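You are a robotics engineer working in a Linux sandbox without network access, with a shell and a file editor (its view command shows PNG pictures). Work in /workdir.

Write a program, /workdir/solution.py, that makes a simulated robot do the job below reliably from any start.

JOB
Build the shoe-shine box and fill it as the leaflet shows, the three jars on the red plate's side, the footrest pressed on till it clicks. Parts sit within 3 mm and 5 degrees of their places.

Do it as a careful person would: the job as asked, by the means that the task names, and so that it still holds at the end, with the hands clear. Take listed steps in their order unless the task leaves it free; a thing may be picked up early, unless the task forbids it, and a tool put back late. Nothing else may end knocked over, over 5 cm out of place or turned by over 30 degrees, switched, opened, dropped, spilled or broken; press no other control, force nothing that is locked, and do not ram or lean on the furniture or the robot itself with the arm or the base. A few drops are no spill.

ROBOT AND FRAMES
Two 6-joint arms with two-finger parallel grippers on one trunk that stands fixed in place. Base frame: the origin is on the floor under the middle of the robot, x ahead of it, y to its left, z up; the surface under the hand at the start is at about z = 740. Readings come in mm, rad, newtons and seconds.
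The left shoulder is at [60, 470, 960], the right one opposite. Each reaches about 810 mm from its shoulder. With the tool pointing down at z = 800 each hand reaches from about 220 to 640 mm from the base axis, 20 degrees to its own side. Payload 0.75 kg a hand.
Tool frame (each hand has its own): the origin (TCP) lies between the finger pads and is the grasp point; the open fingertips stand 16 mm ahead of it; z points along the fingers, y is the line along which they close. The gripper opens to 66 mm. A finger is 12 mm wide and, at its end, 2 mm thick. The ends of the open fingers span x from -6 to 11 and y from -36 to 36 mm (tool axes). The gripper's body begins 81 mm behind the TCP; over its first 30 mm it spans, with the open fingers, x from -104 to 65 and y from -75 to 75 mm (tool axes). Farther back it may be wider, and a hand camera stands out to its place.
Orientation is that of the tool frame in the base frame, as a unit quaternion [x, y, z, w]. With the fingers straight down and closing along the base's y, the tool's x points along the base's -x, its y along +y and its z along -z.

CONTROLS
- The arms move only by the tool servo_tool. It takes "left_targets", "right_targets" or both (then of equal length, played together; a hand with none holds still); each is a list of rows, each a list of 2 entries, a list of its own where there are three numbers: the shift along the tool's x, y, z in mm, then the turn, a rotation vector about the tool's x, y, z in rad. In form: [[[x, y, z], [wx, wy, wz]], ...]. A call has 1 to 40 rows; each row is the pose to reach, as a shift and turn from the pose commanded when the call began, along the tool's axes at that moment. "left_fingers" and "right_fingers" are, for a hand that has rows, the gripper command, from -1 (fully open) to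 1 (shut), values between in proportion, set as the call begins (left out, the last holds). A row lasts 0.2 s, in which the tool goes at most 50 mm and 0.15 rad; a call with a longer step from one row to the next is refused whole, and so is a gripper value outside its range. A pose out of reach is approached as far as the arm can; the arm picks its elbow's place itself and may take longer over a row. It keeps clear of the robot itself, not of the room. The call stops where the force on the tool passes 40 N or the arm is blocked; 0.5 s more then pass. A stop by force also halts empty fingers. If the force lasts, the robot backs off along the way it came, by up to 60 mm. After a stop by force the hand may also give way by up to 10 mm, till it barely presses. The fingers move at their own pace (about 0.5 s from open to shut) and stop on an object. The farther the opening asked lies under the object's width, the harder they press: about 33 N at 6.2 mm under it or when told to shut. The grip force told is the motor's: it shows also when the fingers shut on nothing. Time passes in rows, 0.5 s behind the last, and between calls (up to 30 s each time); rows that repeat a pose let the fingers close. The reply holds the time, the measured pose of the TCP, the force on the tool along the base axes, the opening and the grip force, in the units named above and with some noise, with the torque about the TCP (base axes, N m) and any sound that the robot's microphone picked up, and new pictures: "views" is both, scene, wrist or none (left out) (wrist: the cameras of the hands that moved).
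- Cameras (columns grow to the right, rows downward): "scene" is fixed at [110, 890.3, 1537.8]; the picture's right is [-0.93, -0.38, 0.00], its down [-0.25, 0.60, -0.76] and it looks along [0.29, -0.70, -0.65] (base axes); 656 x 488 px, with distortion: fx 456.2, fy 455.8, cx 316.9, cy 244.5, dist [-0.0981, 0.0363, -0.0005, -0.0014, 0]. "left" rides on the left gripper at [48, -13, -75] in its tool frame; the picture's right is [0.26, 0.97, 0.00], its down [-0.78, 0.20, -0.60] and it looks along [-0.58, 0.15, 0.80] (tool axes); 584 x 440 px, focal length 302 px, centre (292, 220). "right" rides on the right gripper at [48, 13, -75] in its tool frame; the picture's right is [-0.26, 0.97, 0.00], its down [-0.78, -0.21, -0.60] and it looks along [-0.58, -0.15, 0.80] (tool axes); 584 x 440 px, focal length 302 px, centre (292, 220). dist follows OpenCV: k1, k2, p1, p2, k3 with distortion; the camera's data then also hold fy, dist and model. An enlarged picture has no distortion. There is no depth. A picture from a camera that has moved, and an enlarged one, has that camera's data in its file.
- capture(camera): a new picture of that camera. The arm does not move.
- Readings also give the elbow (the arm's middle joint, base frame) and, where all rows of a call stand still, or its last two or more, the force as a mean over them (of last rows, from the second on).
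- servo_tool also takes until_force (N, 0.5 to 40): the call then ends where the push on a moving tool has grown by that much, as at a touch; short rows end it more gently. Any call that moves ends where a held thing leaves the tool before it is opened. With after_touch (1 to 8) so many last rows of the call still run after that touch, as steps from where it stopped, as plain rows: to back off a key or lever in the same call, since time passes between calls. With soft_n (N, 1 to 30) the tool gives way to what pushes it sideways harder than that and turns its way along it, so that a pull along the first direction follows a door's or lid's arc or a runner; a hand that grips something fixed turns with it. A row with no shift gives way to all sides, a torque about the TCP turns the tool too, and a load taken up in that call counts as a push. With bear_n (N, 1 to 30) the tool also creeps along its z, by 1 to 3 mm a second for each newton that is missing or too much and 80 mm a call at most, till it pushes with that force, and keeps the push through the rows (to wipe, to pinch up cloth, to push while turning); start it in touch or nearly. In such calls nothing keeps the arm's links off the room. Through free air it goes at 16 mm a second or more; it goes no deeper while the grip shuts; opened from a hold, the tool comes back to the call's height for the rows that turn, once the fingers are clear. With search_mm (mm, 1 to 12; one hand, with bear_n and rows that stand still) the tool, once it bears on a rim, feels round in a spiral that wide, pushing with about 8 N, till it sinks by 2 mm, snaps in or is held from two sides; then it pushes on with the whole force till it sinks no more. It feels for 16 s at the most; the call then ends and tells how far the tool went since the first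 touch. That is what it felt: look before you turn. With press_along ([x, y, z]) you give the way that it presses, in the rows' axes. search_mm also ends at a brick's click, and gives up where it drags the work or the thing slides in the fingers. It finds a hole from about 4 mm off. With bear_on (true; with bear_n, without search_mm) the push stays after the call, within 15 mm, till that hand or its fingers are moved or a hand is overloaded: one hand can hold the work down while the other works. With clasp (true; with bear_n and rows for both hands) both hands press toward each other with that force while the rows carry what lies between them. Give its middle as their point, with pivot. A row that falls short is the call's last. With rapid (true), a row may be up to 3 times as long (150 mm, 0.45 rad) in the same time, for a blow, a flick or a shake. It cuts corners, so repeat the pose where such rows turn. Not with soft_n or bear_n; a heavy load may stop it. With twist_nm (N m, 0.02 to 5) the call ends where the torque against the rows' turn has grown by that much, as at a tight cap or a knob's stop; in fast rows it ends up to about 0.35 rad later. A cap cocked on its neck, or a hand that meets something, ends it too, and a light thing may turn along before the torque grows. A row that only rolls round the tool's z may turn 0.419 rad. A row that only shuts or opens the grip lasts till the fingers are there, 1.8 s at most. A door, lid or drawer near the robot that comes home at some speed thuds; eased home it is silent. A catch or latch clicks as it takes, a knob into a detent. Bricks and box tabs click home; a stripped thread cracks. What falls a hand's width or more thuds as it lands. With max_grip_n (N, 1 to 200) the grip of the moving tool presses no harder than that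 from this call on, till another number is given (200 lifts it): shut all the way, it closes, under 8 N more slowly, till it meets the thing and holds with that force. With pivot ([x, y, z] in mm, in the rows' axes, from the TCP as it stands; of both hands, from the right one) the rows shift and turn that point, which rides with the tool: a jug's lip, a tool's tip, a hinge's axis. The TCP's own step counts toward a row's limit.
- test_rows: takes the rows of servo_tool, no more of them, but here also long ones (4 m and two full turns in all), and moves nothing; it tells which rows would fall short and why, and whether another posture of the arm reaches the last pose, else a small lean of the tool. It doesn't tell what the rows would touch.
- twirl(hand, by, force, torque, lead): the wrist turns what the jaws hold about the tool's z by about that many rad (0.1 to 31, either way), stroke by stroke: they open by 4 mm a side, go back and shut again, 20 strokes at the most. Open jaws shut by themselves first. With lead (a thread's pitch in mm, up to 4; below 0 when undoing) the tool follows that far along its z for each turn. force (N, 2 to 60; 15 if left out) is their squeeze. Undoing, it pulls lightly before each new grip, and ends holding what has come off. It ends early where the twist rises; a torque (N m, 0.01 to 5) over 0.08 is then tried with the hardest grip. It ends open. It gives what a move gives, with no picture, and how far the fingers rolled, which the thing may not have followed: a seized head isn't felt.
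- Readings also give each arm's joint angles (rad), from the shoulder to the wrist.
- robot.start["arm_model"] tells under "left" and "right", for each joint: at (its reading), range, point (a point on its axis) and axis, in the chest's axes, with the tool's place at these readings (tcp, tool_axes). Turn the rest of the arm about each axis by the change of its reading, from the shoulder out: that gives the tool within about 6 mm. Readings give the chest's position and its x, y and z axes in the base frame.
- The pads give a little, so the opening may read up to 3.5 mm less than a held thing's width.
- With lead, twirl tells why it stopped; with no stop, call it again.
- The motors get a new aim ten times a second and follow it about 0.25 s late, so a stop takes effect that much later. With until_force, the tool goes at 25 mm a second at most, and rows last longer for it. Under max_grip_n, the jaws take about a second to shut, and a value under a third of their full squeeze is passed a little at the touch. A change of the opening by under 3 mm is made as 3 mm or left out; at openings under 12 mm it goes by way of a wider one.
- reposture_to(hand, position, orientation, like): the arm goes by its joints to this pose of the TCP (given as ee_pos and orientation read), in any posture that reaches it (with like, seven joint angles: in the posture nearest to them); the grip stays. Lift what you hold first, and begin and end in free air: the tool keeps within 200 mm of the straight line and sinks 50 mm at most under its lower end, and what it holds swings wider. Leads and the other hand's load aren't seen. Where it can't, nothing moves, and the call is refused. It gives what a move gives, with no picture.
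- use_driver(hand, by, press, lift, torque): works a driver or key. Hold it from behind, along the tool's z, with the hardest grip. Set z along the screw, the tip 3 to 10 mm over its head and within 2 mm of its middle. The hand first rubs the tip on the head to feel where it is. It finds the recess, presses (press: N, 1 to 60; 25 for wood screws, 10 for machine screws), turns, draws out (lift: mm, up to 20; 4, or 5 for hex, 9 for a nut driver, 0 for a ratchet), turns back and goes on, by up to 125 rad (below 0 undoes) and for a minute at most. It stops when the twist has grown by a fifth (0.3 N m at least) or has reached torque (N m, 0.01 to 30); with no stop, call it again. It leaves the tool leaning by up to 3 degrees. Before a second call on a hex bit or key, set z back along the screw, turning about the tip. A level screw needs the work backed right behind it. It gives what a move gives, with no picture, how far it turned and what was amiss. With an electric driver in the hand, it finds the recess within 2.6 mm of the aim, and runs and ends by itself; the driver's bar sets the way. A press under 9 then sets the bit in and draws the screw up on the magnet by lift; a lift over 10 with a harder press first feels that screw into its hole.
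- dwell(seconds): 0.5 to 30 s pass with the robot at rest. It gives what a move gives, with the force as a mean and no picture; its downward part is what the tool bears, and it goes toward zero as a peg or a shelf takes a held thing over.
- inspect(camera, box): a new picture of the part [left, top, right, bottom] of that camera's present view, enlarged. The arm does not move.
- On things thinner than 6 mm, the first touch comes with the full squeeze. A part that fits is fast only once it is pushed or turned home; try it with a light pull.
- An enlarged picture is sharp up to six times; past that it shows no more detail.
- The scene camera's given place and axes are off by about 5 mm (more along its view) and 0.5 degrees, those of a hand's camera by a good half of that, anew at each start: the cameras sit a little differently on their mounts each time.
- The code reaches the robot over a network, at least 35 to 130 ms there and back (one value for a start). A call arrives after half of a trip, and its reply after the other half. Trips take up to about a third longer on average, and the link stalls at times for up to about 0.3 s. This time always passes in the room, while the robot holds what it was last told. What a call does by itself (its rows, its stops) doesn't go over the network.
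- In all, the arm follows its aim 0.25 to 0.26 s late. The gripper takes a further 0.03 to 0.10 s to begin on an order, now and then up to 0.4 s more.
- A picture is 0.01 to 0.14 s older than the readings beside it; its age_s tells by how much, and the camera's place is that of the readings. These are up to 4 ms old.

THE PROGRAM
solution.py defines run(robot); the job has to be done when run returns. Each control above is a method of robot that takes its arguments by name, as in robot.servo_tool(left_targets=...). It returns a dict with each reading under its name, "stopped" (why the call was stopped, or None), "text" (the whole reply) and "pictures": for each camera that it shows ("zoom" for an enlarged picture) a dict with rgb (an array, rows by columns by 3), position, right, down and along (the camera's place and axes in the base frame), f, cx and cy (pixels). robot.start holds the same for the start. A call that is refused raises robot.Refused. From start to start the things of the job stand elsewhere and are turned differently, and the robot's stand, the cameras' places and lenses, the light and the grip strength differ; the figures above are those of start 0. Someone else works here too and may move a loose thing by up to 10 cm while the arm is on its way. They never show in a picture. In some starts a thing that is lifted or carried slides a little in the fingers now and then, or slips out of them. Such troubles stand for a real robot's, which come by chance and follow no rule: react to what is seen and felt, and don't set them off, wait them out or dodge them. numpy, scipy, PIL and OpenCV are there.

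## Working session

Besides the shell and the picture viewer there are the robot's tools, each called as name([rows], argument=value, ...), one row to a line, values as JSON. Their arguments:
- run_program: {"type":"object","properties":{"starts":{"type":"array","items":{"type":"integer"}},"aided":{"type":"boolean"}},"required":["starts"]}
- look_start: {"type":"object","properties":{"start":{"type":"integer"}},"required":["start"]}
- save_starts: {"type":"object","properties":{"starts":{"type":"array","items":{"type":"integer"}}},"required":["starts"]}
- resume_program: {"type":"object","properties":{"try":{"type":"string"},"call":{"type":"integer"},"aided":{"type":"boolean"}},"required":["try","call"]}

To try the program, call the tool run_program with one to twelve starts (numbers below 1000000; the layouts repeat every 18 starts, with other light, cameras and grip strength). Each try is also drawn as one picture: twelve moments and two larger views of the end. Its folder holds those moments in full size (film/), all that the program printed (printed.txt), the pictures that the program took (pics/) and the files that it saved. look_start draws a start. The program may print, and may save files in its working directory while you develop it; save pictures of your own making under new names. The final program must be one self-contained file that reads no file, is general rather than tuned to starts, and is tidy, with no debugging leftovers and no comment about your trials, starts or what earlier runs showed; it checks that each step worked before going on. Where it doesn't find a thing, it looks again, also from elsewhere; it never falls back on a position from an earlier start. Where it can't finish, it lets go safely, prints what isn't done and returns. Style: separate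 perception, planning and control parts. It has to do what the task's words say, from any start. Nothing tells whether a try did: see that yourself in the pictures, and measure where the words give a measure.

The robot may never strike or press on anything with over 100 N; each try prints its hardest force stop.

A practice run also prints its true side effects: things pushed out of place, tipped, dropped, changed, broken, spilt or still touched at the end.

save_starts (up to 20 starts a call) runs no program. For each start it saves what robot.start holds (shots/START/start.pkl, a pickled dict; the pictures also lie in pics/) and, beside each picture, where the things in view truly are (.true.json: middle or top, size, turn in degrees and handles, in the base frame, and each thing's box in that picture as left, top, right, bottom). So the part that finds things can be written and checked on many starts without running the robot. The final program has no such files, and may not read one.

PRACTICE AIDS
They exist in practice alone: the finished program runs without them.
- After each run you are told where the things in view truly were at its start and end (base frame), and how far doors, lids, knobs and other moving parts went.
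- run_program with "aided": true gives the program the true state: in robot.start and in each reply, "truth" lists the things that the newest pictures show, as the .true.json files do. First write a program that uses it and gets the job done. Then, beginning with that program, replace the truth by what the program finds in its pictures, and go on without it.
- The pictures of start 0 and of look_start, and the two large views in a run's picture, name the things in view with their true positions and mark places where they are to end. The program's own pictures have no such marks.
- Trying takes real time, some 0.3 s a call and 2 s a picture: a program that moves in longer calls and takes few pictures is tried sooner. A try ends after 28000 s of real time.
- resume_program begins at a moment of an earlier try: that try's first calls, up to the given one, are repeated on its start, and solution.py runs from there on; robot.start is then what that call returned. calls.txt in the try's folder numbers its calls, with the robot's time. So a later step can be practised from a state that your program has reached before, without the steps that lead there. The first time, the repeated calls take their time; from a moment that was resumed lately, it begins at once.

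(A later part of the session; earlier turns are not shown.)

```bash
cd /workdir; cat src/i_transfer.py src/j_control.py
```

```text
# ======================================================================================
# Planning: by which hands and grasps a thing gets to its goal
# ======================================================================================

REGRASP_COST, HANDOVER_COST = 4.0, 12.0
MEETING_PLACES = ((380, 0, 960), (380, 0, 1030))
STAGE_RISE = 45.0


def stop_costs(arm, places, grasps, rise, space, reserve=0.08):
    """For each place and grasp, what it costs to take or leave a thing there: going along the
    fingers with the hand open, and straight up or down by `rise` with it shut. At the place, the
    joints have to keep a `reserve`."""
    poses = (places[..., None, :, :] @ np.array([g.T for g in grasps]))
    widths, openings = (np.broadcast_to([getattr(g, size) for g in grasps], poses.shape[:-2])
                        for size in ("width", "opening"))
    stations = [(poses, openings), (poses @ shift(z=-BACK_OFF), openings), (shift(z=rise + 10) @ poses, widths),
                (poses @ shift(z=-BACK_OFF / 2), openings), (shift(z=rise / 2) @ poses, widths)]
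    ease, room = np.where(poses[..., 2, 2] < -0.25, 1.0, -1.0), np.full(widths.shape, Space.FAR)
    for (T, _), slack in zip(stations, (-reserve, 0.0, 0.0)):
        live = ease > 0
        ease[live] = np.minimum(ease[live], joint_room(arm.tool.readings_for(T[live])) + slack)
    for T, gap in stations:
        live = (ease > 0) & (room > 1.5)
        room[live] = np.minimum(room[live], space.hand(T[live], gap[live]))
    costs = 2 * ramp(ease, 0.27, 0) ** 2 + 2 * ramp(room, 7, 1.5) ** 2 + 2.5 * (1 + poses[..., 2, 2])
    return np.where((ease > 0) & (room > 1.5), costs, np.inf)


def placing_costs(arm, floor, goal, grasps, space):
    """For each grasp, what it costs to put a thing in at its goal, and how it is turned there.

    A round thing may be set down a little tilted, as it rights itself.
    """
    tilts = vec(0, -7, 7) * RAD if goal.kind.round else vec(0)
    turns = shift(z=23 * np.abs(tilts)) @ pose(rot_z(goal.kind.same))[:, None] @ pose(rot_x(tilts))
    turns = turns.reshape(-1, 4, 4)
    costs = stop_costs(arm, floor @ goal.T @ turns, grasps, goal.rise, space) + 0.3 * turns[:, 2, 3:]
    return costs.min(0) + [g.cost for g in grasps], turns[costs.argmin(0)]


def goal_costs(arms, floor, goals, some):
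    """What it would cost to fill some of the goals, each in its turn, with the floor at that pose."""
    built, costs = [Body(FLOOR, floor)], {}
    for goal in goals:
        if goal in some:
            costs[goal] = min(placing_costs(arm, floor, goal, grasps_of(goal.kind), Space(built))[0].min() for arm in arms)
        built.append(Body(goal.kind, floor @ goal.T))
    return costs


def floor_move(arms, scene, goals):
    """How far to draw the floor so that all goals are in reach, and which rails are in its way."""
    def trouble(costs):
        return sum(np.clip(cost - 2.2, 0, 10) for cost in costs.values())

    floor = scene.floor.world()
    costs = goal_costs(arms, floor, goals, goals)
    hard = [goal for goal in goals if costs[goal] > 2.2]
    options = [(trouble(costs) - 2.5, vec(0, 0), [])]
    for length, bearing in itertools.product((25, 40, 55, 70), vec(0, -30, 30, -60, 60) * RAD):
        offset = -length * vec(np.cos(bearing), np.sin(bearing))
        there = shift(*offset) @ floor
        near = [body for body in scene.things if body is not scene.floor and Space([body], ()).shape(
            there[None], FLOOR.shape, 8)[0] < (27 if body.kind in (RAIL, *BOARDS) else 12)]
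        effort = length / 40 + 0.7 * len(near)
        movable = all(body.kind is RAIL and body.world()[0, 3] + offset[0] > 272 for body in near)
        if movable and effort < min(option[0] for option in options):
            options.append((effort + trouble(goal_costs(arms, there, goals, hard)), offset, near))
    for _, offset, near in sorted(options, key=lambda option: option[0]):
        if not offset.any() or max(goal_costs(arms, shift(*offset) @ floor, goals, goals).values()) < np.inf:
            return offset, near


class Transfer:
    """The ways from anywhere to a thing's goal: direct, set down and taken anew, or handed over."""

    def __init__(self, planner, body, goal):
        self.rig, self.scene, self.body, self.goal = planner.rig, planner.scene, body, goal
        self.others = planner.standing(body)
        self.space, self.grasps = Space(self.others), grasps_of(body.kind)
        self.turns = pose(rot_z(body.kind.same))
        self.direct = {arm: self._placing(arm, self.grasps)[0] for arm in self.rig.arms}

    def _placing(self, arm, grasps):
        return placing_costs(arm, self.scene.floor.world(), self.goal, grasps, self.space)

    def stages(self):
        """Poses on the table or the box's floor, between the arms, where the thing can be left."""
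        kind, floor = self.body.kind, self.scene.floor
        attitudes = [rot_z(yaw) for yaw in np.arange(0, 2 * np.pi / len(kind.same) - 1e-6, np.pi / 6)]
        if tilt_of(self.body.world()) > 0.8 and kind is POST:
            attitudes += [rot_z(yaw) @ rot_y(np.pi / 2) @ rot_z(side) for yaw in np.arange(8) * np.pi / 4 for side in QUARTERS]
        x, y = (grid.ravel() for grid in np.meshgrid(np.arange(290, 520, 12), np.arange(-160, 161, 16)))
        reach = np.hypot(x - SHOULDER["left"][0], np.abs(y) + SHOULDER["left"][1])
        on_floor, on_table = Space([b for b in self.others if b is not floor], ()), Space(self.others, ())
        stages = []
        for attitude in attitudes:
            poses = shift(x, y) @ resting(kind, attitude, TABLE_Z)
            corners = apply(poses, list(itertools.product(*zip(kind.shape.low, kind.shape.high))))
            over = (np.abs(apply(inverse(floor.world()), corners)[..., :2]) < (140, 68)).all((1, 2))
            beside = ~over & self.scene.on_table(corners).all(1)
            poses[over, 2, 3] += floor.world()[2, 3] - TABLE_Z
            room = np.zeros(len(poses))
            for some, space in ((over, on_floor), (beside, on_table)):
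                room[some] = np.minimum(*(space.shape(shift(z=z) @ poses[some], kind.shape, 8) for z in (0, 35)))
            for some in (over & (room > 7), beside & (room > 7)):
                if some.any():
                    stages.append(poses[some][(reach - 4 * room)[some].argmin()])
        return np.reshape(stages, (-1, 4, 4))

    def _stage_stops(self, arm, grasps):
        return stop_costs(arm, self.stages[:, None] @ self.turns, grasps, STAGE_RISE, self.space)

    def prospects(self):
        """What the rest of the way costs from each stage, and from each arm's each grasp."""
        holding = np.array([g.cost for g in self.grasps])
        stops = {arm: self._stage_stops(arm, self.grasps).min(1) for arm in self.rig.arms}
        onward = dict(self.direct)
        for _ in range(3):
            staged = REGRASP_COST + np.min([(stops[arm] + onward[arm]).min(1) for arm in onward], axis=0)
            for arm in onward:
                by_stage = (stops[arm] + staged[:, None]).min(0, initial=np.inf) + holding
                onward[arm] = np.minimum(self.direct[arm], by_stage)
        return staged, onward

    def handover(self, giver, given):
        """How the other hand can take the thing from a grasp: cost, its grasp, the giver's pose."""
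        taker, shape = self.rig.other(giver), self.body.shape
        hand = Space([Body(FINGER[sign], given.T @ shift(y=sign * gap / 2)) for sign in (-1, 1)
                      for gap in (given.width, given.opening)] + [Body(PALM, given.T)], ())
        headings = HANDED[giver.side] * vec(20, 45, 70, 95, 120) * RAD
        attitudes = tool_turn(headings[:, None], vec(10, 30, 50, 70, 90) * RAD)[:, :, None] @ rot_z(np.arange(12) * np.pi / 6)
        tools = pose(attitudes.reshape(-1, 1, 3, 3), MEETING_PLACES).reshape(-1, 4, 4)
        tools = tools @ pose(p=-apply(inverse(given.T), shape.middle))
        ease = joint_room(giver.tool.readings_for(tools))
        usable = ease > 0.1
        usable[usable] = np.minimum(self.space.hand(tools[usable], given.width),
                                    self.space.shape(tools[usable] @ inverse(given.T), shape, 8)) > 20
        tools, ease, costs = tools[usable], ease[usable], self.prospects[1][taker]
        for k in np.argsort(costs)[:np.isfinite(costs).sum()]:
            for turn in self.turns[::1 + len(self.turns) // 12]:
                grasp = Grasp(turn @ self.grasps[k].T, self.grasps[k].width)
                way = grasp.T @ shift(z=-BACK_OFF * vec(0, 0.5, 1))
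                if len(tools) and hand.hand(way, grasp.opening).min() > 10:
                    taking = (tools @ inverse(given.T))[:, None] @ way
                    both = np.minimum(ease, joint_room(taker.tool.readings_for(taking)).min(1))
                    best = both.argmax()
                    if both[best] > 0.1 and self.space.hand(taking[best], grasp.opening).min() > 20:
                        return HANDOVER_COST + costs[k], grasp, tools[best]
        return np.inf, None, None

    def pickup(self, direct_only):
        """The best way to take the thing from where it rests: cost, arm and grasp."""
        stops = {arm: stop_costs(arm, self.body.world() @ self.turns, self.grasps, 30, self.space, 0.0)
                 for arm in self.rig.arms}

        def options(onward):
            for arm, costs in stops.items():
                total = costs.min(0) + onward[arm]
                for k in np.argsort(total)[:6]:
                    grasp = self.grasps[k]
                    yield total[k], arm, Grasp(self.turns[costs[:, k].argmin()] @ grasp.T, grasp.width)

        def cheapest(some):
            return min(some, key=lambda option: option[0])

        best = cheapest(options(self.direct))
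        if direct_only:
            return best
        best = cheapest(options(self.prospects[1]))
        if best[0] == np.inf:
            holding = dict.fromkeys(stops, [g.cost for g in self.grasps])
            best = cheapest([best] + [(cost + self.handover(arm, grasp)[0], arm, grasp)
                                      for cost, arm, grasp in options(holding) if cost < np.inf])
        return best

    def next_move(self, arm):
        """What to do with the thing in a hand: ("place", its turn at the goal), ("stage", a pose),
        ("hand over", (the other hand's grasp, this hand's pose)) or (None, None)."""
        held = Grasp(inverse(self.body.T), arm.gap)
        cost, turn = (column[0] for column in self._placing(arm, [held]))
        if cost < 2 * REGRASP_COST:
            return "place", turn
        costs = self._stage_stops(arm, [held])[..., 0] + self.prospects[0][:, None]
        if min(cost, costs.min(initial=np.inf)) == np.inf:
            cost, *meeting = self.handover(arm, held)
            return ("hand over", meeting) if cost < np.inf else (None, None)
        if cost <= costs.min(initial=np.inf):
            return "place", turn
        stage, turn = np.unravel_index(costs.argmin(), costs.shape)
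        return "stage", self.stages[stage] @ self.turns[turn]


# ======================================================================================
# Control: the arms
# ======================================================================================

class Setback(Exception):
    """A step did not work; it may work when it is tried again."""


class Lost(Setback):
    """A thing is not where it was taken to be."""

    def __init__(self, body):
        super().__init__(f"the {body.kind.name} is not where it was")
        self.body = body


class Arm:
    """One arm, steered by its joints so that their sag and friction can be allowed for."""

    STEP, TURN = 45.0, 0.14

    def __init__(self, rig, side):
        self.rig, self.side = rig, side
        self.tool = Linkage(side)
        self.camera = Camera(CAMERA_MOUNT[side], self.tool)
        self.fingers = {sign: Body(FINGER[sign], parent=self.tool) for sign in (-1, 1)}
        self.links = {1: Body(UPPER_LINK), 2: Body(LOWER_LINK)}
        self.bodies = [*self.fingers.values(), Body(PALM, parent=self.tool), *self.links.values()]
        rig.belief.add(self.tool, Linkage.SPREAD)
        rig.belief.add(self.camera, spread(2.3, 2.3, 2.3, 0.18, 0.18, 0.18))
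        self.aim, self.command, self.reply, self.heading = None, None, None, np.ones(6)
        self.trim = {1: np.zeros(6), -1: np.zeros(6)}
        self.gap, self.force, self.held, self.hold_gap = FULL_GAP, np.zeros(3), None, 0.0

    @property
    def q(self):
        return self.tool.q

    def note(self, reply):
        side = self.side
        q = np.delete(reply[side + "_joint angles"], 2)
        T = pose(Rotation.from_quat(reply[side + "_orientation"]).as_matrix(), reply[side + "_ee_pos"])
        weight = 1 / vec(0.12, 0.12, 0.12, 1e-3, 1e-3, 1e-3)
        J = adjoint(inverse(T)) @ joint_motions(side, q) * weight[:, None]
        miss = untwist(inverse(tool_pose(side, q)) @ T) * weight
        self.tool.note(q + np.linalg.solve(J.T @ J + np.eye(6) / 4e-4 ** 2, J.T @ miss), self.rig.belief)
        self.gap, self.force = reply[side + "_finger_gap"], vec(*reply[side + "_ft_force"])
        for sign, finger in self.fingers.items():
            finger.T = shift(y=sign * self.gap / 2)
        frames = joint_frames(side, self.q + self.tool.offsets(self.q))
        for k, link in self.links.items():
            link.T = frames[k]

    def lag(self, q, heading):
        """How far each joint's aim has to lead it while it moves that way."""
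        load = weight_torques(q)[1]
        middle = vec(0, -3.8 - 3 * load, -6.5, 0, -0.9, 0)
        half = vec(2.5, 10.8 + 1.3 * load, 6.5, 2.6, 3.4, 2.0)
        return 1e-3 * (middle + heading * half) + ((1 + heading) * self.trim[1] + (1 - heading) * self.trim[-1]) / 2

    def take_over(self):
        """Sets the robot's aim anew, after it has dropped the last one."""
        self.aim = self.q + self.lag(self.q, 0 * self.heading)
        T = tool_pose(self.side, self.aim)
        self.command = pose(T[:3, :3], T[:3, 3].round(1))
        try:
            self.rig.call("reposture_to", hand=self.side, position=self.command[:3, 3].tolist(),
                          orientation=Rotation.from_matrix(T[:3, :3]).as_quat().tolist(),
                          like=np.insert(self.aim, 2, 0).tolist())
        except self.rig.robot.Refused:
            self.aim = self.q.copy()
            self.command = tool_pose(self.side, self.q)

    def send(self, aims, hold=1, **options):
        """Plays joint aims as rows; tells whether the arm went through all of them."""
        rows, last = [], self.aim
        for aim in aims:
            way = tool_pose(self.side, np.linspace(last, aim, 9))
            steps = np.array([untwist(T) for T in inverse(way[:-1]) @ way[1:]])
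            count = int(8 * max(norm(steps[:, :3], 1).max() / self.STEP, norm(steps[:, 3:], 1).max() / self.TURN)) + 1
            rows += list(np.linspace(last, aim, count + 1)[1:])
            last = aim
        rows += [last] * hold
        for first in range(0, len(rows), 40):
            batch = np.array(rows[first:first + 40])
            steps = np.array([untwist(T) for T in inverse(self.command) @ tool_pose(self.side, batch)])
            steps = np.c_[steps[:, :3].round(1), steps[:, 3:].round(4)]
            options[self.side + "_targets"] = steps.reshape(-1, 2, 3).tolist()
            self.reply = self.rig.call("servo_tool", **options)
            self.aim, self.command = batch[-1], self.command @ twist(steps[-1])
            cut_short = self.reply["stopped"] or any("out of reach" in key for key in self.reply)
            if cut_short:
                self.take_over()
            if self.held is not None and self.gap < 0.4 * self.hold_gap:
                raise Lost(self.held)
            if cut_short:
                return False
        return True

    def follow(self, path, free=True, hold=1, **options):
        """Moves through postures. After a `free` move, one that touched nothing, it learns the lags."""
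        if self.aim is None:
            self.take_over()
        start, aims = self.q, []
        turning, aim = start.copy(), self.aim.copy()
        for q in path:
            moves = (q - turning) * self.heading
            reverses = moves < -3e-4
            self.heading = np.where(reverses, -self.heading, self.heading)
            if reverses.any():
                aims.append(np.where(reverses, turning + 0.7 * self.lag(turning, self.heading)
                                     + 0.3 * self.lag(turning, 0 * self.heading), aim))
            active = np.abs(moves) > 3e-4
            turning = np.where(active, q, turning)
            aim = np.where(active, q + self.lag(q, self.heading), aim)
            aims.append(aim)
        if not self.send(aims, hold, **options):
            return False
        if free:
            miss = (self.aim - self.q - self.lag(self.q, self.heading)).clip(-0.008, 0.008)
            gain = np.where(np.abs(self.q - start) > 1.5e-3, 0.3, 0.0)
            for way, trim in self.trim.items():
                trim += miss * gain * np.where(self.heading == way, 1.0, 0.2)
        return True

    def glide(self, *poses, step=8.0, **options):
        """Moves the tool in straight lines through some poses."""
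        path, last = [], self.tool.T
        for T in poses:
            way = untwist(inverse(last) @ T)
            count = int(max(norm(way[:3]), 100 * norm(way[3:])) / step) + 1
            path += [last @ twist(way * share) for share in np.arange(1, count + 1) / count]
            last = T
        return self.follow(self.tool.readings_for(np.array(path)), **options)

    def strive(self, T):
        """Moves the aim on by most of what the tool lacks of a pose, so that its push builds up."""
        self.send([self.aim + 0.7 * (self.tool.readings_for(T) - self.q)])

    def relax(self):
        """Takes the aim back to where the arm is, so that it presses on nothing."""
        self.send([self.q + self.lag(self.q, 0 * self.heading)])

    def grip(self, gap):
        """Sets the opening; at 0 the fingers shut with their full force."""
        if self.aim is None:
            self.take_over()
        if gap == 0 or abs(gap - self.gap) > 1:
            self.send([self.aim], hold=2, **{self.side + "_fingers": round(1 - 2 * gap / FULL_GAP, 3)})


class Rig:
    """The robot: its two arms and their cameras."""

    def __init__(self, robot):
        self.robot, self.belief = robot, Belief()
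        self.arms = [Arm(self, side) for side in SIDES]
        self.note(robot.start)

    def note(self, reply):
        if "left_ee_pos" in reply:
            for arm in self.arms:
                arm.note(reply)

    def call(self, control, **arguments):
        reply = getattr(self.robot, control)(**arguments)
        self.note(reply)
        return reply

    def other(self, arm):
        return self.arms[arm is self.arms[0]]

    def picture(self, arm, box=None):
        """A picture from a hand's camera, or an enlarged one of the part `box` of its view."""
        if box is None:
            data = self.call("capture", camera=arm.side)["pictures"][arm.side]
        else:
            data = self.call("inspect", camera=arm.side, box=box)["pictures"]["zoom"]
        return Picture(data, arm.camera, [*arm.fingers.values(), *self.other(arm).bodies])
```

```bash
cd /workdir; cat src/k_moves.py
```

```text
# ======================================================================================
# Control: going, looking, taking and handing over
# ======================================================================================

SURVEY = {
    "left": ((400, 100, 1020, -25, -10), (400, 130, 950, -40, 15), (300, 100, 1020, -25, -10), (400, 100, 960, 0, -25),
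             (500, 220, 1020, -75, -10), (350, 340, 1020, -25, -25), (400, 520, 1020, -25, -25),
             (400, 520, 960, 0, -25), (550, 400, 960, 75, -25), (400, 340, 1020, 0, -25), (330, 200, 980, 5, 30)),
    "right": ((350, -80, 1020, 0, -10), (400, -60, 950, 40, 15), (300, -80, 1020, 25, -10), (500, -130, 980, 75, 5),
              (350, -260, 1020, 25, -10), (300, -260, 1020, -10, -10), (450, -320, 1020, 0, -25),
              (550, -320, 1020, 75, -10), (600, -440, 960, 75, -10), (570, -500, 960, 40, -5),
              (350, -440, 960, 25, -25)),
}


class Watch:
    """The free hand's camera, kept on a thing that the other hand brings to its `mates`."""

    def __init__(self, mover, holder, mates, points, last):
        self.mover, self.holder, self.body, self.points = mover, holder, holder.held, points
        lookout = Lookout(mover.planner, holder, mates, points, last)
        self.arm, self.subjects, self.postures = lookout.arm, lookout.subjects, iter(lookout)
        self.arm.grip(FULL_GAP)

    def _shows_it(self):
        focus = np.r_[self.points, apply(self.body.world(), self.body.shape.spots)]
        return self.body in self.mover.look(self.arm, self.subjects, focus)[1]

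    def look_anew(self, times=1):
        """Looks from further viewpoints, until so many have shown the thing."""
        for posture in itertools.islice(self.postures, times + 3):
            times -= self.mover.try_go(self.arm, posture) and self._shows_it()
            if not times:
                return True
        return self.body in self.mover.look(self.holder, self.subjects)[1]

    def look(self):
        """Looks again after a move that may have knocked the thing; tells whether it was seen."""
        held = self.holder.held is self.body
        self.mover.belief.loosen(self.body, swivel(self.body) if held else wobble(self.body, 1.0))
        return self._shows_it() or self.look_anew()


class Mover:
    """Moves the arms about the scene and keeps the scene up to date with their cameras."""

    def __init__(self, robot):
        self.rig = Rig(robot)
        self.belief, self.arms = self.rig.belief, self.rig.arms
        self.scene = Scene(self.belief)
        self.planner = Planner(self.rig, self.scene)

    def try_go(self, arm, posture):
        for margin in (14.0, 7.0):
            path = self.planner.route(arm, posture, margin)
            if path is not None:
                return arm.follow(path)
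        return False

    def go(self, arm, T, alone=True):
        """Takes the tool to a pose, moving the other arm out of the way if need be."""
        other, posture = self.rig.other(arm), arm.tool.readings_for(T)
        ways = np.linspace(arm.q, posture, 12)
        if alone and other.held is None and Space(other.bodies, ()).arm(arm, ways).min() < 20:
            self.park(other)
        if not (self.try_go(arm, posture) or self.try_go(arm, posture)):
            raise Setback(f"the {arm.side} arm finds no way")

    def park(self, arm):
        posture = joints_for(arm.side, pose(FINGERS_DOWN, (330, -HANDED[arm.side] * 450, 1030)))
        if norm(arm.q - posture) > 0.1:
            self.try_go(arm, posture)

    def slack(self, body):
        """The covariance of a move that a body may have made since it was last seen."""
        if body is self.scene.floor:
            return leeway(5, 5, 0.1, 0.05, 0.05, 2)
        if body.parent is self.scene.floor:
            return wobble(body, 4)
        if body.parent is not None:
            return swivel(body, 3) + leeway(4, 0.7, 4, 1.5, 0, 1.5, at=inverse(body.T))
        return level_doubt(body.T, 6, 0.5, 0.5, 6)

    def look(self, arm, bodies, focus=None):
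        """Takes a picture, enlarged round the points `focus` if given, and fits the bodies to it.

        Gives the picture and those of the bodies that it showed.
        """
        picture = self.rig.picture(arm, None if focus is None else View(arm.camera, []).frame(focus))
        return picture, [body for body in bodies if self.scene.see(body, picture, slack=self.slack(body))]

    def shoot(self, arm, postures):
        """Pictures from those of some postures that the arm gets to, each with its joint readings."""
        if len(postures):
            self.park(self.rig.other(arm))
            arm.grip(FULL_GAP)
        return [(arm.q, self.rig.picture(arm)) for posture in postures if self.try_go(arm, posture)]

    def fit_floor(self, arm, shots, anew):
        """Takes in the floor as it shows in some shots; gives the share of its edges that fit."""
        fitting = expected = 0
        for n, (q, picture) in enumerate(shots):
            arm.tool.note(q, self.belief)
            if anew and n == 0:
                self.scene.locate_floor(picture)
            match = self.scene.see(self.scene.floor, picture, 0.5)
            fitting += match.support * match.count if match else 0
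            expected += match.count if match else len(Edges(picture, self.scene.floor, self.scene.things, self.scene.floor))
        return fitting / (expected + 40)

    def calibrate(self, arm, shots, floor_known=True):
        """Learns an arm's errors from the floor in its shots, and gives their pictures to keep.

        One false match would mislead all later ones, so it begins with different shots till they agree.
        """
        now, before, best = arm.q, self.belief.save(), (0.25, self.belief.save())
        for anew, first in itertools.product((False, True)[not floor_known:], range(min(len(shots), 4))):
            self.belief.restore(before)
            agreement = self.fit_floor(arm, shots[first:] + shots[:first], anew)
            say('calibrate', arm.side, anew, first, '%.2f' % agreement)
            if agreement > best[0] + 0.1 * (anew and floor_known):
                best = agreement, self.belief.save()
            if agreement > 0.6:
                break
        self.belief.restore(best[1])
        for q, picture in shots:
            arm.tool.note(q, self.belief)
            self.scene.see(self.scene.floor, picture, 0.55)
            picture.keep(self.belief)
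        arm.tool.note(now, self.belief)
        return [picture for _, picture in shots]

    def survey_shots(self, arm):
        return self.shoot(arm, [joints_for(arm.side, pose(tool_turn(heading * RAD, lean * RAD), place))
                                for *place, heading, lean in SURVEY[arm.side]])

    def survey(self):
        """Finds the arms' errors and all the things on the table."""
        pictures = []
        for arm in self.arms:
            shots = self.survey_shots(arm)
            arm.camera.grey = table_tint([picture for _, picture in shots])
            for _, picture in shots:
                picture.relight(arm.camera.grey)
            for (_, picture), finger in itertools.product(shots[:2], arm.fingers.values()):
                self.scene.see(finger, picture)
            pictures += self.calibrate(arm, shots, floor_known=bool(pictures))
        self.scene.find_missing(KIT, pictures)
        for picture in pictures:
            self.belief.remove(picture.camera)
        return pictures

    def pictures_round(self, place):
        """Pictures of the table round a place, from different sides."""
        return [picture for arm in self.arms if arm.held is None
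                for picture in self.calibrate(arm, self.shoot(arm, self.planner.overviews(arm, place)))]

    def search(self, place):
        """Looks for what is missing, first round a place and then all over the table."""
        pictures = self.pictures_round(place)
        self.scene.review(pictures)
        self.scene.find_missing(NEEDED, pictures, (place[:2] - 170, place[:2] + 170), fallen=True)
        if self.scene.missing(NEEDED):
            pictures += [picture for arm in self.arms if arm.held is None for picture in self.calibrate(arm, self.survey_shots(arm))]
            self.scene.find_missing(NEEDED, pictures, fallen=True)
        for picture in pictures:
            self.belief.remove(picture.camera)
        return pictures

    def find_plate(self):
        """Looks at the floor's near side, and turns its frame so that the red plate is at -y."""
        floor = self.scene.floor
        if floor.world()[0, 1] < 0:
            self.belief.turn(floor, pose(rot_z(np.pi)))
        side = np.array([(x, -98, z) for x in np.linspace(-35, 35, 15) for z in (-5, -8, -11)])
        for arm, back in itertools.product(self.arms, (60, 30)):
            spot = apply(floor.world(), (0, -98, 0)) + (-back, -40 * HANDED[arm.side], 150)
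            try:
                self.go(arm, pose(tool_turn(20 * RAD * HANDED[arm.side], 15 * RAD), spot))
            except Setback:
                continue
            self.look(arm, [floor])
            points = apply(floor.world(), side)
            picture, _ = self.look(arm, [], points)
            points = points[picture.shows(points, self.scene.things, floor)]
            if len(points) > 10:
                tints = picture.tint(picture.sample(picture.project(points[None])[0]))
                red, tan = (colour_share(colour, tints).mean() for colour in ("red", "tan"))
                if abs(red - tan) > 0.3:
                    self.belief.turn(floor, pose(rot_z(np.pi * (tan > red))))
                    return
        raise Setback("the red plate cannot be made out")

    def reaches(self, arm, T):
        posture = arm.tool.readings_for(T)
        return joint_room(posture) > 0 and Space(self.planner.standing()).arm(arm, posture[None])[0] > 8

    def close_in(self, arm, body, grasp):
        """Brings the open fingers round a thing, looking at it again and again on the way."""
        arm.grip(grasp.opening)
        for back in (2.2 * BACK_OFF, BACK_OFF):
            stop = body.world() @ grasp.T @ shift(z=-back)
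            if back > BACK_OFF and not self.reaches(arm, stop):
                continue
            self.go(arm, stop)
            picture, seen = self.look(arm, [body])
            if not seen and (back == BACK_OFF or in_sight(body, picture, self.scene.things)[1] > 0.3):
                raise Lost(body)
            if seen and norm((inverse(stop) @ body.world() @ grasp.T)[:2, 3]) > 12:
                raise Setback(f"the {body.kind.name} has moved")
        if len(body.kind.alike) > 1 and not self.scene.check_turn(body, picture):
            raise Setback(f"the {body.kind.name} is turned otherwise")
        arm.glide(body.world() @ grasp.T @ shift(z=-BACK_OFF / 2))
        arm.glide(body.world() @ grasp.T, step=5)
        self.look(arm, [body])
        for _ in range(3):
            if norm((inverse(arm.tool.T) @ body.world() @ grasp.T)[:3, 3]) > 1.5:
                arm.glide(body.world() @ grasp.T)

    def take(self, arm, body, grasp):
        """Takes hold of a thing, which may be in the other hand."""
        self.close_in(arm, body, grasp)
        arm.grip(0)
        if abs(arm.gap - grasp.width + 1.5) > 5:
            self.withdraw(arm, grasp.opening)
            raise Lost(body)
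        arm.hold_gap = arm.gap
        self.belief.attach(body, arm.tool)
        self.belief.loosen(body, leeway(0.7, 1.5, 0.7, 1.5, 1.5, 2.5, at=grasp.T))
        arm.held = body

    def check_hold(self, arm):
        """Looks how the thing sits in the hand."""
        if arm.held not in self.look(arm, [arm.held, self.scene.floor])[1]:
            self.belief.loosen(arm.held, swivel(arm.held, 2))

    def pick(self, arm, body, grasp):
        self.take(arm, body, grasp)
        arm.glide(shift(z=40) @ arm.tool.T, free=False)
        self.check_hold(arm)

    def withdraw(self, arm, opening):
        arm.grip(min(opening, FULL_GAP))
        arm.glide(arm.tool.T @ shift(z=-BACK_OFF), free=False)

    def let_go(self, arm, support):
        """Leaves the held thing on its support (None: the table) and draws the hand back."""
        body, arm.held = arm.held, None
        arm.relax()
        self.belief.attach(body, support)
        self.belief.loosen(body, leeway(0.7, 0.7, 0.5, 1, 1, 1))
        self.withdraw(arm, arm.gap + 14)

    def set_down(self, arm, place, rise):
        """Lowers the held thing until it rests at a pose given in the floor's frame."""
        body, floor = arm.held, self.scene.floor

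        def tool_at(height):
            return shift(z=height) @ floor.world() @ place @ inverse(body.T)

        self.go(arm, tool_at(rise + 12))
        self.check_hold(arm)
        watch = Watch(self, arm, [floor], apply(floor.world() @ place, [body.shape.middle]), tool_at(0))
        watch.look_anew(2)
        arm.glide(tool_at(rise + 6), tool_at(7), step=5, free=False)
        watch.look()
        for _ in range(4):
            if norm((arm.tool.T - tool_at(0))[:2, 3]) > 0.7:
                arm.glide(tool_at(4), step=3, free=False)
        for depth in (2, 5, 8):
            arm.glide(tool_at(-depth), step=3, free=False)
            if (arm.tool.T - tool_at(-depth))[2, 3] > 2:
                break
        watch.look()
        corners = np.vstack(body.shape.corners)
        if apply(body.world(), corners)[:, 2].min() > apply(floor.world() @ place, corners)[:, 2].min() + 4:
            raise Setback(f"the {body.kind.name} does not go down")
        return watch

    def hand_over(self, giver, grasp, meeting):
        body = giver.held
        self.go(giver, meeting)
        self.check_hold(giver)
        self.take(self.rig.other(giver), body, grasp)
        giver.held = None
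        self.withdraw(giver, giver.gap + 14)
        self.check_hold(self.rig.other(giver))

    def move_aside(self, body, offset):
        """Takes a thing and sets it down again a little way off."""
        places, grasps = np.array([body.world(), shift(*offset) @ body.world()]), grasps_of(body.kind)
        space = Space(self.planner.standing(body))
        cost, arm, turn, k = min(((costs.min(), arm, *np.unravel_index(costs.argmin(), costs.shape)) for arm in self.arms
                                  for costs in [stop_costs(arm, places[:, None] @ pose(rot_z(body.kind.same)), grasps, 30, space).sum(0)
                                                + [g.cost for g in grasps]]), key=lambda option: option[0])
        if cost == np.inf:
            raise Setback(f"the {body.kind.name} cannot be moved aside")
        self.pick(arm, body, Grasp(pose(rot_z(body.kind.same[turn])) @ grasps[k].T, grasps[k].width))
        self.set_down(arm, inverse(self.scene.floor.world()) @ places[1], 20)
        self.let_go(arm, None)

    def drag_floor(self, offset):
        """Draws the bare floor along with the shut fingertips in its two near holes."""
        floor, hooks = self.scene.floor, {}
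        for arm in self.arms:
            hook = self.planner.hook(arm)
            arm.grip(FULL_GAP / 2)
            self.go(arm, shift(z=40) @ floor.world() @ hook, alone=False)
            self.look(arm, [floor])
            arm.grip(0)
            arm.glide(shift(z=12) @ floor.world() @ hook)
            for _ in range(5):
                arm.glide(floor.world() @ hook, step=3, free=False)
                if (arm.tool.T - floor.world() @ hook)[2, 3] < 3:
                    break
                arm.glide(shift(z=10) @ floor.world() @ hook, free=False)
            hooks[arm] = floor.world() @ hook
        length, way = norm(offset), unit(offset)
        for _ in range(int(length / 3) + 10):
            gone = min((arm.tool.T - hooks[arm])[:2, 3] @ way for arm in self.arms)
            say('drag', [(arm.tool.T - hooks[arm])[:3, 3] for arm in self.arms], [a.force for a in self.arms])
            if gone > length + 1:
                break
            for arm in self.arms:
                arm.strive(shift(*way * min(gone + 6, length + 5)) @ hooks[arm])
        for arm in self.arms:
            arm.relax()
        self.belief.loosen(floor, leeway(3, 3, 0.1, 0.05, 0.05, 1.5))
        floor.put(shift(*np.mean([(arm.tool.T - hooks[arm])[:2, 3] for arm in self.arms], axis=0) - 2 * way) @ floor.T)
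        for arm in self.arms:
            arm.glide(shift(z=70) @ arm.tool.T, free=False)
            arm.grip(FULL_GAP)
            if not self.look(arm, [floor])[1]:
                raise Lost(floor)
```

```bash
cd /workdir; cat src/l_fitting.py src/m_job.py; cat dev/rec.py dev/x5.py dev/x6.py dev/x8.py dev/mock.py dev/dry.sh dev/dryall.sh dev/build.sh dev/t6.py dev/p4.py
```

```text
# ======================================================================================
# Control: fitting a part
# ======================================================================================

class Fitting:
    """Lowers a held part into its mates by light pecks, each from a hover that is well aimed.

    A board goes in one end ahead, and is kept away from the back of the groove that it is to enter.
    """

    HOVER, SEATED = 2.5, 1.6

    def __init__(self, mover, box, arm, goal):
        self.mover, self.box, self.arm, self.goal, self.body = mover, box, arm, goal, arm.held
        self.board = goal.kind in BOARDS
        self.dip, self.inside = (4.2, 2.2) if self.board else (0.0, 4.5)
        self.spare = self.board * (2.0 if goal.mate is POST else 1.3)
        self.lead = int(inverse(self.body.T)[0, 3] < 0)
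        self.lean, self.aside, self.watch = np.zeros((2, 3)), np.zeros((2, 3)), None

    def depths(self):
        """How far each end of the part is down in its mate."""
        return self.goal.rise - self.box.misfit(self.goal, self.body)[:, 2]

    def tool_at(self, depth):
        """The tool's pose that holds the part's middle so far down in its mates."""
        ends = self.lean * ramp(depth, 30, 10) + self.aside
        part = upright(*ends.mean(0)[:2], self.goal.rise - depth, (ends[1, 1] - ends[0, 1]) / (2 * self.goal.span))
        dip = (2 * self.lead - 1) * self.dip * ramp(depth, 20, 9)
        return self.box.place(self.goal) @ part @ pose(rot_y(dip / self.goal.span)) @ inverse(self.body.T)

    def off(self, depth):
        """How far the part's ends are from where they are to be at that depth."""
        back = inverse(self.box.place(self.goal))
        return apply(back @ self.body.world(), self.goal.ends) - apply(back @ self.tool_at(depth) @ self.body.T, self.goal.ends)

    def approach(self):
        """Brings the part just over its place, and measures how it and its mates stand."""
        mates = [mate.body for mate in self.box.mates(self.goal)]
        for mate in mates:
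            self.mover.belief.loosen(mate, wobble(mate, 0.4))
        self.mover.go(self.arm, self.tool_at(-self.dip - 22))
        self.mover.check_hold(self.arm)
        self.watch = Watch(self.mover, self.arm, mates or [self.box.scene.floor] * 2,
                           apply(self.box.place(self.goal), self.goal.mouths), self.tool_at(self.goal.rise))
        self.watch.look_anew()
        for height in (11, 6):
            self.arm.glide(self.tool_at(-self.dip - height), step=3)
        if not (self.watch.look() and self.watch.look_anew()):
            raise Setback(f"the {self.body.kind.name} cannot be made out in the hand")

    def hover(self, depth, ends, free):
        """Holds the part at a depth, with some of its ends well aimed."""
        for k in range(7):
            self.arm.glide(self.tool_at(depth), step=3, free=free)
            x, y, z = np.abs(self.off(depth)[ends]).max(0)
            if max(x - self.spare / 3, y, z / 4) < (0.35 + 0.05 * k) * (2.5 if self.goal.kind is RAIL else 1):
                break
        say('   hover', k, self.off(depth).ravel().round(1), 'aside', self.aside[:, :2].ravel().round(1), 'lean', self.lean[:, :2].ravel().round(1))

    def press(self, depth):
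        """Lowers the part to a depth, or pushes lightly if it doesn't get there."""
        for beyond in (0.0, 1.5, 3.0):
            self.arm.glide(self.tool_at(depth + beyond), step=3, free=False)
            if self.off(depth)[:, 2].mean() < 1.0:
                break

    def peck(self, caught, stuck):
        """One try to get further down; the more often the part has caught, the more it dodges."""
        depths = self.depths()
        out = depths < self.inside
        dodge = np.clip(0.3 * (caught - 1), 0, 1.5) * vec(np.cos(2.4 * caught) * (not self.board), np.sin(2.4 * caught), 0)
        self.aside = np.outer(out if out.any() else (stuck, stuck), dodge)
        if out.all():
            self.lean = self.box.lean(self.goal)
            self.aside[:, 0] -= (2 * self.lead - 1) * self.spare
            self.hover(-self.HOVER - self.dip, [self.lead] if self.board else [0, 1], True)
            self.press(self.inside + 2 - self.dip)
        elif out.any():
            self.lead = int(out[0])
            self.aside[:, 0] += (2 * self.lead - 1) * self.spare * 0.7
            self.hover(self.dip - self.HOVER, out, False)
            self.press(self.inside + 2 + self.dip)
        else:
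            if stuck:
                self.hover(depths.mean() - self.HOVER, [0, 1], False)
            self.press(min(depths.mean() + (4 if stuck else 12), self.goal.rise + 1.5))

    def lower(self):
        """Works the part down to its seat."""
        caught = 0
        for _ in range(30):
            before = self.depths()
            self.peck(caught, caught > 0)
            say('   at', self.box.misfit(self.goal, self.body).ravel().round(1))
            seen = self.watch.look()
            depths = self.depths()
            say(self.goal.kind.name, self.box.misfit(self.goal, self.body).ravel().round(1), self.arm.force, 'hand', (untwist(self.body.T)/spread(1,1,1,1,1,1)).round(1))
            if not seen or caught > 10 or np.abs((self.box.misfit(self.goal, self.body) - self.lean)[:, 1]).max() > 6:
                break
            if depths.min() > self.goal.rise - self.SEATED:
                return
            entered = (depths >= self.inside).sum() > (before >= self.inside).sum()
            deeper = before.min() >= self.inside and depths.min() > before.min() + 2
            caught = 0 if entered or deeper else caught + 1
            if caught % 3 == 2:
                self.watch.look_anew()
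        raise Setback(f"the {self.body.kind.name} does not go in")


# ======================================================================================
# The job
# ======================================================================================

class Builder(Mover):
    def __init__(self, robot):
        super().__init__(robot)
        self.box, self.transfer = Box(self.scene), None

    def choose(self, goals):
        """The cheapest start on one of some goals: its transfer, arm and grasp."""
        kinds = dict.fromkeys(goal.kind for goal in goals)
        for kind in kinds:
            transfers = [Transfer(self.planner, body, goal) for goal in goals if goal.kind is kind
                         for body in self.box.loose(kind)]
            options = [(*transfer.pickup(True), transfer) for transfer in transfers]
            for goal in goals:
                if min((option[0] for option in options), default=0) > REGRASP_COST:
                    options += [(*transfer.pickup(False), transfer) for transfer in transfers if transfer.goal is goal]
                if any(option[0] < np.inf for option in options):
                    return min(options, key=lambda option: option[0])[1:]
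        raise Setback(f"there is no way to take the {goals[0].kind.name}")

    def place(self, arm, goal, turn):
        body, back = arm.held, pose(rot_z(-yaw_of(turn)))
        self.belief.turn(body, back)
        if goal.kind.round:
            watch = self.set_down(arm, goal.T @ turn @ back, goal.rise)
        else:
            fitting = Fitting(self, self.box, arm, goal)
            fitting.approach()
            fitting.lower()
            watch = fitting.watch
        self.let_go(arm, self.scene.floor)
        seen = watch.look()
        distance, angle = self.box.error(goal, body)
        say('left', seen, '%.1f mm %.1f deg' % (distance, angle))
        if not seen or distance > 4 or angle > 6:
            self.belief.attach(body, None)
            raise Setback(f"the {body.kind.name} does not sit right") if seen else Lost(body)
        self.box.fill(goal, body)

    def advance(self, goals):
        """Makes one move toward filling one of some goals."""
        arm = next((arm for arm in self.arms if arm.held is not None), None)
        if arm is None:
            arm, grasp, self.transfer = self.choose(goals)
            say('pick', self.transfer.body.kind.name, arm.side, untwist(grasp.T))
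            return self.pick(arm, self.transfer.body, grasp)
        body, goal = arm.held, self.transfer.goal
        move, detail = Transfer(self.planner, body, goal).next_move(arm)
        say(move)
        if move == "place":
            self.place(arm, goal, detail)
        elif move == "stage":
            self.set_down(arm, inverse(self.scene.floor.world()) @ detail, STAGE_RISE)
            self.let_go(arm, None)
        elif move == "hand over":
            self.hand_over(arm, *detail)
        else:
            raise Setback(f"there is no way on with the {body.kind.name}")

    def make_room(self):
        """Draws the floor nearer if some of the box would be out of reach."""
        offset, in_the_way = floor_move(self.arms, self.scene, self.box.goals)
        say('floor move', offset, len(in_the_way))
        if offset.any():
            for body in in_the_way:
                self.move_aside(body, offset)
            self.drag_floor(offset)

    def recover(self, setback):
        if isinstance(setback, Lost):
            body = setback.body
            place = body.world()[:3, 3]
            for arm in self.arms:
                if arm.held is body:
                    arm.held = None
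            self.scene.forget(body)
            pictures = self.search(place)
            say('searched', self.scene.missing(NEEDED), [(b.kind.name, untwist(b.world())) for b in self.scene.things[-1:]])
            dump((self, pictures), 'search%d.pkl' % REC.n)
        for arm in self.arms:
            if arm.held is not None:
                arm.glide(shift(z=60) @ arm.tool.T, free=False)

    def persist(self, action, done, tries):
        """Repeats an action, and gets over its setbacks, until something is done."""
        for _ in range(tries):
            try:
                action()
            except Setback as setback:
                say('SETBACK', setback)
                self.recover(setback)
            if done():
                return
        raise Setback("too many tries")


# ---- dev only: records calls and pictures, checkpoints
import json, time, pickle, os, sys, traceback
np.set_printoptions(suppress=True, linewidth=200, precision=2)
REC = None
class Recorder:
    def __init__(s, robot, first=0):
        global REC; REC = s
        s.r = robot; s.n = first; s.f = open('log.jsonl', 'w'); s.start = robot.start; s.Refused = robot.Refused; s.t = robot.start.get('t', 0)
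        s.rec('start', {}, robot.start)
    def rec(s, name, kw, r):
        d = {k: v for k, v in r.items() if k not in ('pictures', 'arm_model')}; s.t = r.get('t', s.t)
        if name != 'start':
          for c, p in r.get('pictures', {}).items():
            cv2.imwrite(f'p{s.n:04d}_{c}.png', p['rgb'][:, :, ::-1], [cv2.IMWRITE_PNG_COMPRESSION, 1])
        d['pics'] = {c: {k: v for k, v in p.items() if k != 'rgb'} for c, p in r.get('pictures', {}).items()}
        s.f.write(json.dumps(dict(n=s.n, call=name, kw=kw, r=d), default=lambda o: o.tolist()) + '\n'); s.f.flush()
        if r.get('stopped') or any('out of reach' in k or 'sound' in k or 'heard' in k for k in r):
            say('  !', name, r.get('stopped'), {k: str(v)[:90] for k, v in r.items() if 'out of reach' in k or 'sound' in k or 'heard' in k})
    def __getattr__(s, name):
        if name.startswith('__'): raise AttributeError(name)
        def f(**kw):
            try: r = getattr(s.r, name)(**kw)
            except s.Refused as e: say('  ! refused', name, str(e)[:200]); raise
            s.n += 1; s.rec(name, kw, r); return r
        return f
def say(*a):
    with open('say.txt', 'a') as f: print('[%d]' % REC.n, *a, file=f)
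def _named():
    d = {id(v): k for k, v in globals().items() if isinstance(v, (type, Kind, Shape))}
    for k, v in list(globals().items()):
        if isinstance(v, Kind): d[id(v.shape)] = k + '.shape'
    for g in (-1, 1): d[id(FINGER[g])] = 'FINGER[%d]' % g; d[id(FINGER[g].shape)] = 'FINGER[%d].shape' % g
    d[id(REC)] = 'REC'
    return d
def dump(obj, name):
    d = _named()
    class P(pickle.Pickler):
        def persistent_id(s, o): return d.get(id(o))
    with open(name, 'wb') as f: P(f).dump(obj)
def undump(name):
    class U(pickle.Unpickler):
        def persistent_load(s, k): return eval(k, globals())
    return U(open(name, 'rb')).load()
def checkpoint(obj, what=''):
    dump(obj, 'ck%04d.pkl' % REC.n); say('CHECKPOINT', what, 't=%.0f' % REC.t)
_see = Scene.see
def _logged_see(self, body, picture, least=0.45, slack=None):
    T0 = body.world().copy(); sd = np.sqrt(np.diag(self.belief.doubt(body, picture.camera))); got = []
    _M = Match.__init__
    def spy(m, *a, **k): _M(m, *a, **k); got.append(m)
    Match.__init__ = spy
    try: m = _see(self, body, picture, least, slack)
    finally: Match.__init__ = _M
    g = m or max(got, key=lambda g: g.support); d = untwist(inverse(T0) @ g.T)
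    if hasattr(g,"fits") and g.count:
        with open('see.txt', 'a') as f: print('[%d]' % REC.n, body.kind.name, 'NO' if not m else 'OK' if m is got[0] else 'MOVED', '/'.join('%.2f' % g.support for g in got), 'n %d s %.1f' % (g.count, g.strain), d[:3].round(1), (d[3:] / RAD).round(1), 'sd', sd[:3].round(1), (sd[3:] / RAD).round(1), file=f)
        with open('edges.pkl', 'ab') as f: pickle.dump((REC.n, body.kind.name, m is not None, np.vstack([np.c_[e.pixels, e.along] for e in g.edges]).astype(np.float32), g.fits.astype(np.float32)), f)
    return m
Scene.see = _logged_see

def resume(robot,ck):
    Recorder(robot,int(ck[-8:-4])); M=undump('/workdir/runs/'+ck)
    for a in M.arms: a.__dict__.setdefault('hold_gap',0)
    return M
def loop(M,last,room=False):
  try:
    if room: M.make_room(); checkpoint(M,'room')
    for step in M.box.steps[:last]:
        while todo:=[g for g in step if g.body is None]:
            M.persist(lambda: M.advance(todo),lambda: any(g.body for g in todo),12)
            g=M.transfer.goal; checkpoint(M,g.kind.name+str((untwist(inverse(g.T)@g.body.T)/spread(1,1,1,1,1,1)).round(1))+' cpu %.0f'%time.process_time())
    print('through')
  except Exception as e:
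    checkpoint(M,'FAIL '+repr(e)); print(''.join(traceback.format_exc().splitlines(True)[-7:]))

def run(robot):
    if isinstance(robot,globals().get('Mock',int)): M=resume(robot,'scenes/%s_ck0000.pkl'%sys.argv[1])
    else:
        M=Builder(Recorder(robot)); M.survey(); say('missing',{k.name:n for k,n in M.scene.missing(KIT).items()})
    M.find_plate(); checkpoint(M,'surveyed'); loop(M,int(os.environ.get('LAST',8)),True)

def run(robot):
    loop(resume(robot,open('/workdir/dev/ck.txt').read().split()[0]),int(open('/workdir/dev/ck.txt').read().split()[1]))


# ---- dev only: a kinematic stand-in for the robot; seeing always succeeds
class Mock:
    class Refused(Exception): pass
    def __init__(s): s.start = {'t': 0}; s.t = 0; s.M = None
    def bind(s, M):
        s.M = M; s.q = {a.side: a.q.copy() for a in M.arms}; s.gap = {a.side: a.gap for a in M.arms}
        s.C = {a.side: None if a.command is None else a.command.copy() for a in M.arms}
    def reply(s):
        r = dict(t=s.t, stopped=None, pictures={}, text='')
        for k in SIDES:
            T = tool_pose(k, s.q[k]); r.update({k + '_ee_pos': T[:3, 3], k + '_orientation': Rotation.from_matrix(T[:3, :3]).as_quat(), k + '_joint angles': np.insert(s.q[k], 2, 0), k + '_finger_gap': s.gap[k], k + '_ft_force': [0, 0, 0]})
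        return r
    def reposture_to(s, hand, position, orientation, like): s.C[hand] = pose(Rotation.from_quat(orientation).as_matrix(), position); return s.reply()
    def servo_tool(s, **kw):
        for a in s.M.arms:
            rows = kw.get(a.side + '_targets')
            if not rows: continue
            assert len(rows) <= 40; s.t += .5 + .2 * len(rows); last = np.eye(4)
            for r in rows:
                T = twist(np.ravel(r)); d = untwist(inverse(last) @ T); last = T
                assert norm(d[:3]) <= 50 and norm(d[3:]) <= .15, d
                aim = joints_for(a.side, s.C[a.side] @ T); s.q[a.side] = np.clip(s.q[a.side], aim - a.lag(aim, np.ones(6)), aim - a.lag(aim, -np.ones(6)))
                h = a.held
                if h is not None:
                    F = s.M.scene.floor.world(); W = a.tool.true_pose(s.q[a.side]) @ h.T; L = inverse(F) @ W; low = apply(W, np.vstack(h.shape.corners))[:, 2].min()
                    low -= F[2, 3] - (0 if (np.abs(L[:2, 3]) < (145, 98)).all() else 20)
                    if getattr(s.M, 'transfer', None):
                        L = inverse(s.M.transfer.goal.T) @ L
                        if norm(L[:2, 3]) < 8 and not h.kind.round: low = L[2, 3]
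                    if low < 0: s.q[a.side] = a.tool.readings_for(shift(z=-low) @ a.tool.true_pose(s.q[a.side]))
            s.C[a.side] = s.C[a.side] @ last
            f = kw.get(a.side + '_fingers')
            if f is not None:
                line = apply(a.tool.T, [(x, y, z) for y in np.arange(-33, 33.1, .5) for z in (0, 7, 14) for x in (-4, 3, 9)]); w = 0
                for b in s.M.scene.things:
                    ins = b.shape.distance(apply(inverse(b.world()), line)).reshape(-1, 9).min(1) < 0
                    if ins.any(): w = max(w, np.ptp(np.flatnonzero(ins)) * .5 - 1)
                s.gap[a.side] = max((1 - f) * 33, min(w, s.gap[a.side]))
        return s.reply()
    def dwell(s, **kw): return s.reply()
    def capture(s, camera, box=None):
        p = dict(rgb=np.full((440, 584, 3), 128, np.uint8), f=FOCAL, cx=292, cy=220); return dict(pictures={camera: p, 'zoom': p})
    inspect = capture
class _Seen: support, count, strain = .8, 100, 1.
Scene.check_turn = lambda *a: True
def _mock_see(self, body, picture, least=.45, slack=None):
    e = Edges(picture, body, self.things, body)
    if len(e) < 10: return None
    self.belief.update(body, picture.camera, inverse(picture.camera.world()) @ body.world(), e.promise()); return _Seen
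Scene.see = _mock_see
def _plate(self):
    if (self.scene.floor.world()[0, 1] < 0) != (sys.argv[1:] == ['12']): self.belief.turn(self.scene.floor, pose(rot_z(np.pi)))
Mover.find_plate = _plate
def _norecover(self, e): raise RuntimeError(str(e))
Builder.recover = _norecover
_undump = undump
def undump(name):
    o = _undump(name); MOCK.bind(o[0] if isinstance(o, tuple) else o); return o
cv2.imwrite = lambda *a: None
if __name__ == '__main__':
    MOCK = Mock(); os.makedirs('/tmp/mock%d' % os.getpid()); os.chdir('/tmp/mock%d' % os.getpid()); run(MOCK); print(open('say.txt').read()); os.system('rm -rf /tmp/mock_%s; mv /tmp/mock%d /tmp/mock_%s' % (''.join(sys.argv[1:]), os.getpid(), ''.join(sys.argv[1:])))
#!/bin/bash
# dry.sh [args]: runs solution.py against the kinematic mock
cd /workdir; cat solution.py dev/mock.py > /tmp/dry$$.py; OMP_NUM_THREADS=1 OPENBLAS_NUM_THREADS=1 python3 /tmp/dry$$.py "$@"; mv /tmp/dry$$.py /tmp/dry.py
#!/bin/bash
cd /workdir; echo "$@" | tr ' ' '\n' | xargs -P2 -I{} sh -c 'dev/dry.sh {} > /tmp/out_{} 2>&1'; for l in "$@"; do python3 dev/sum.py /tmp/mock_$l/say.txt; done
#!/bin/bash
# build.sh [dev files...]: solution.py = src/*.py + the dev files
cd /workdir; cat src/*.py "$@" > solution.py; python3 -m py_compile solution.py
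exec(open('/workdir/dev/off.py').read())
exec('def checkpoint'+open('/workdir/dev/rec.py').read().split('def checkpoint')[1])
# t6.py RUN:START... replays a logged survey through the present code; saves scenes
import resource
for a in sys.argv[1:]:
    run,start=map(int,a.split(':')); L=load(run,start); os.makedirs('/tmp/t6_%d'%start,exist_ok=True); os.chdir('/tmp/t6_%d'%start); os.system('rm -f *'); t0=time.process_time()
    class R: n=0; t=0
    REC=R; shots={s:[e for e in L.values() if e['call']=='capture' and e['kw']['camera']==s and e['n']<=int(os.environ.get('N',48))] for s in SIDES}
    M=Builder(Fake(L[0]['r']))
    def ss(arm):
        out=[]
        for e in shots[arm.side]:
            M.rig.note(e['state']); out.append((arm.q,Picture(data(e),arm.camera,[*arm.fingers.values(),*M.rig.other(arm).bodies])))
        return out
    M.survey_shots=ss; P=M.survey(); del M.survey_shots; M.rig.robot=REC
    tr=truth(start); err=[]
    for t in tr:
        b=min(M.scene.things,key=lambda b:norm(apply(b.world(),b.shape.middle)[:2]-t['centre'][:2])); d=norm(apply(b.world(),b.shape.middle)[:2]-t['centre'][:2])
        if d>6 and t['size'][0]<300 and 'rack' not in t['name']: err.append((t['name'],t['centre'][:2],round(d)))
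    print(a,{k.name:n for k,n in M.scene.missing(KIT).items()},err,[l.split()[2:] for l in open('say.txt')],'%.0fs %dMB'%(time.process_time()-t0,resource.getrusage(0).ru_maxrss/1e3),flush=True)
    dump(M,'/workdir/runs/scenes/%d_ck0000.pkl'%(start%18)); dump((M,P),'/tmp/survey_%d.pkl'%start)
exec(open('/workdir/dev/off.py').read())
# pickups: cost in the full scene, and with nothing else about
for lay in sys.argv[1:]:
    M=undump('/workdir/runs/scenes/%s_ck0000.pkl'%lay); out=[]; order=[POST,RAIL,BROWN_JAR,BLACK_JAR,WHITE_JAR,BRUSH,BOTTLE,CAN,FOOTREST]
    for n,kind in enumerate(order):
      for b in M.scene.all(kind):
        gs=grasps_of(kind); hold=np.array([g.cost for g in gs]); P=b.world()@pose(rot_z(kind.same))
        c=lambda obs: min((stop_costs(a,P,gs,30,Space(obs))+hold).min() for a in M.arms if norm(P[0,:3,3]-SHOULDER[a.side])<900)
        obs=[x for x in M.scene.things if x is not b and x.kind not in order[:n]]; full=c(obs)
        if full>3.5:
            out.append('%s%s%s r%.0f %.1f/%.1f'%(kind.name,b.world()[:3,3].round().astype(int).tolist(),' lying' if tilt_of(b.world())>1 else '',norm((b.world()[:3,3]-SHOULDER['right'])[:2]),full,c([])))
    print(lay,'; '.join(out),flush=True)
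```

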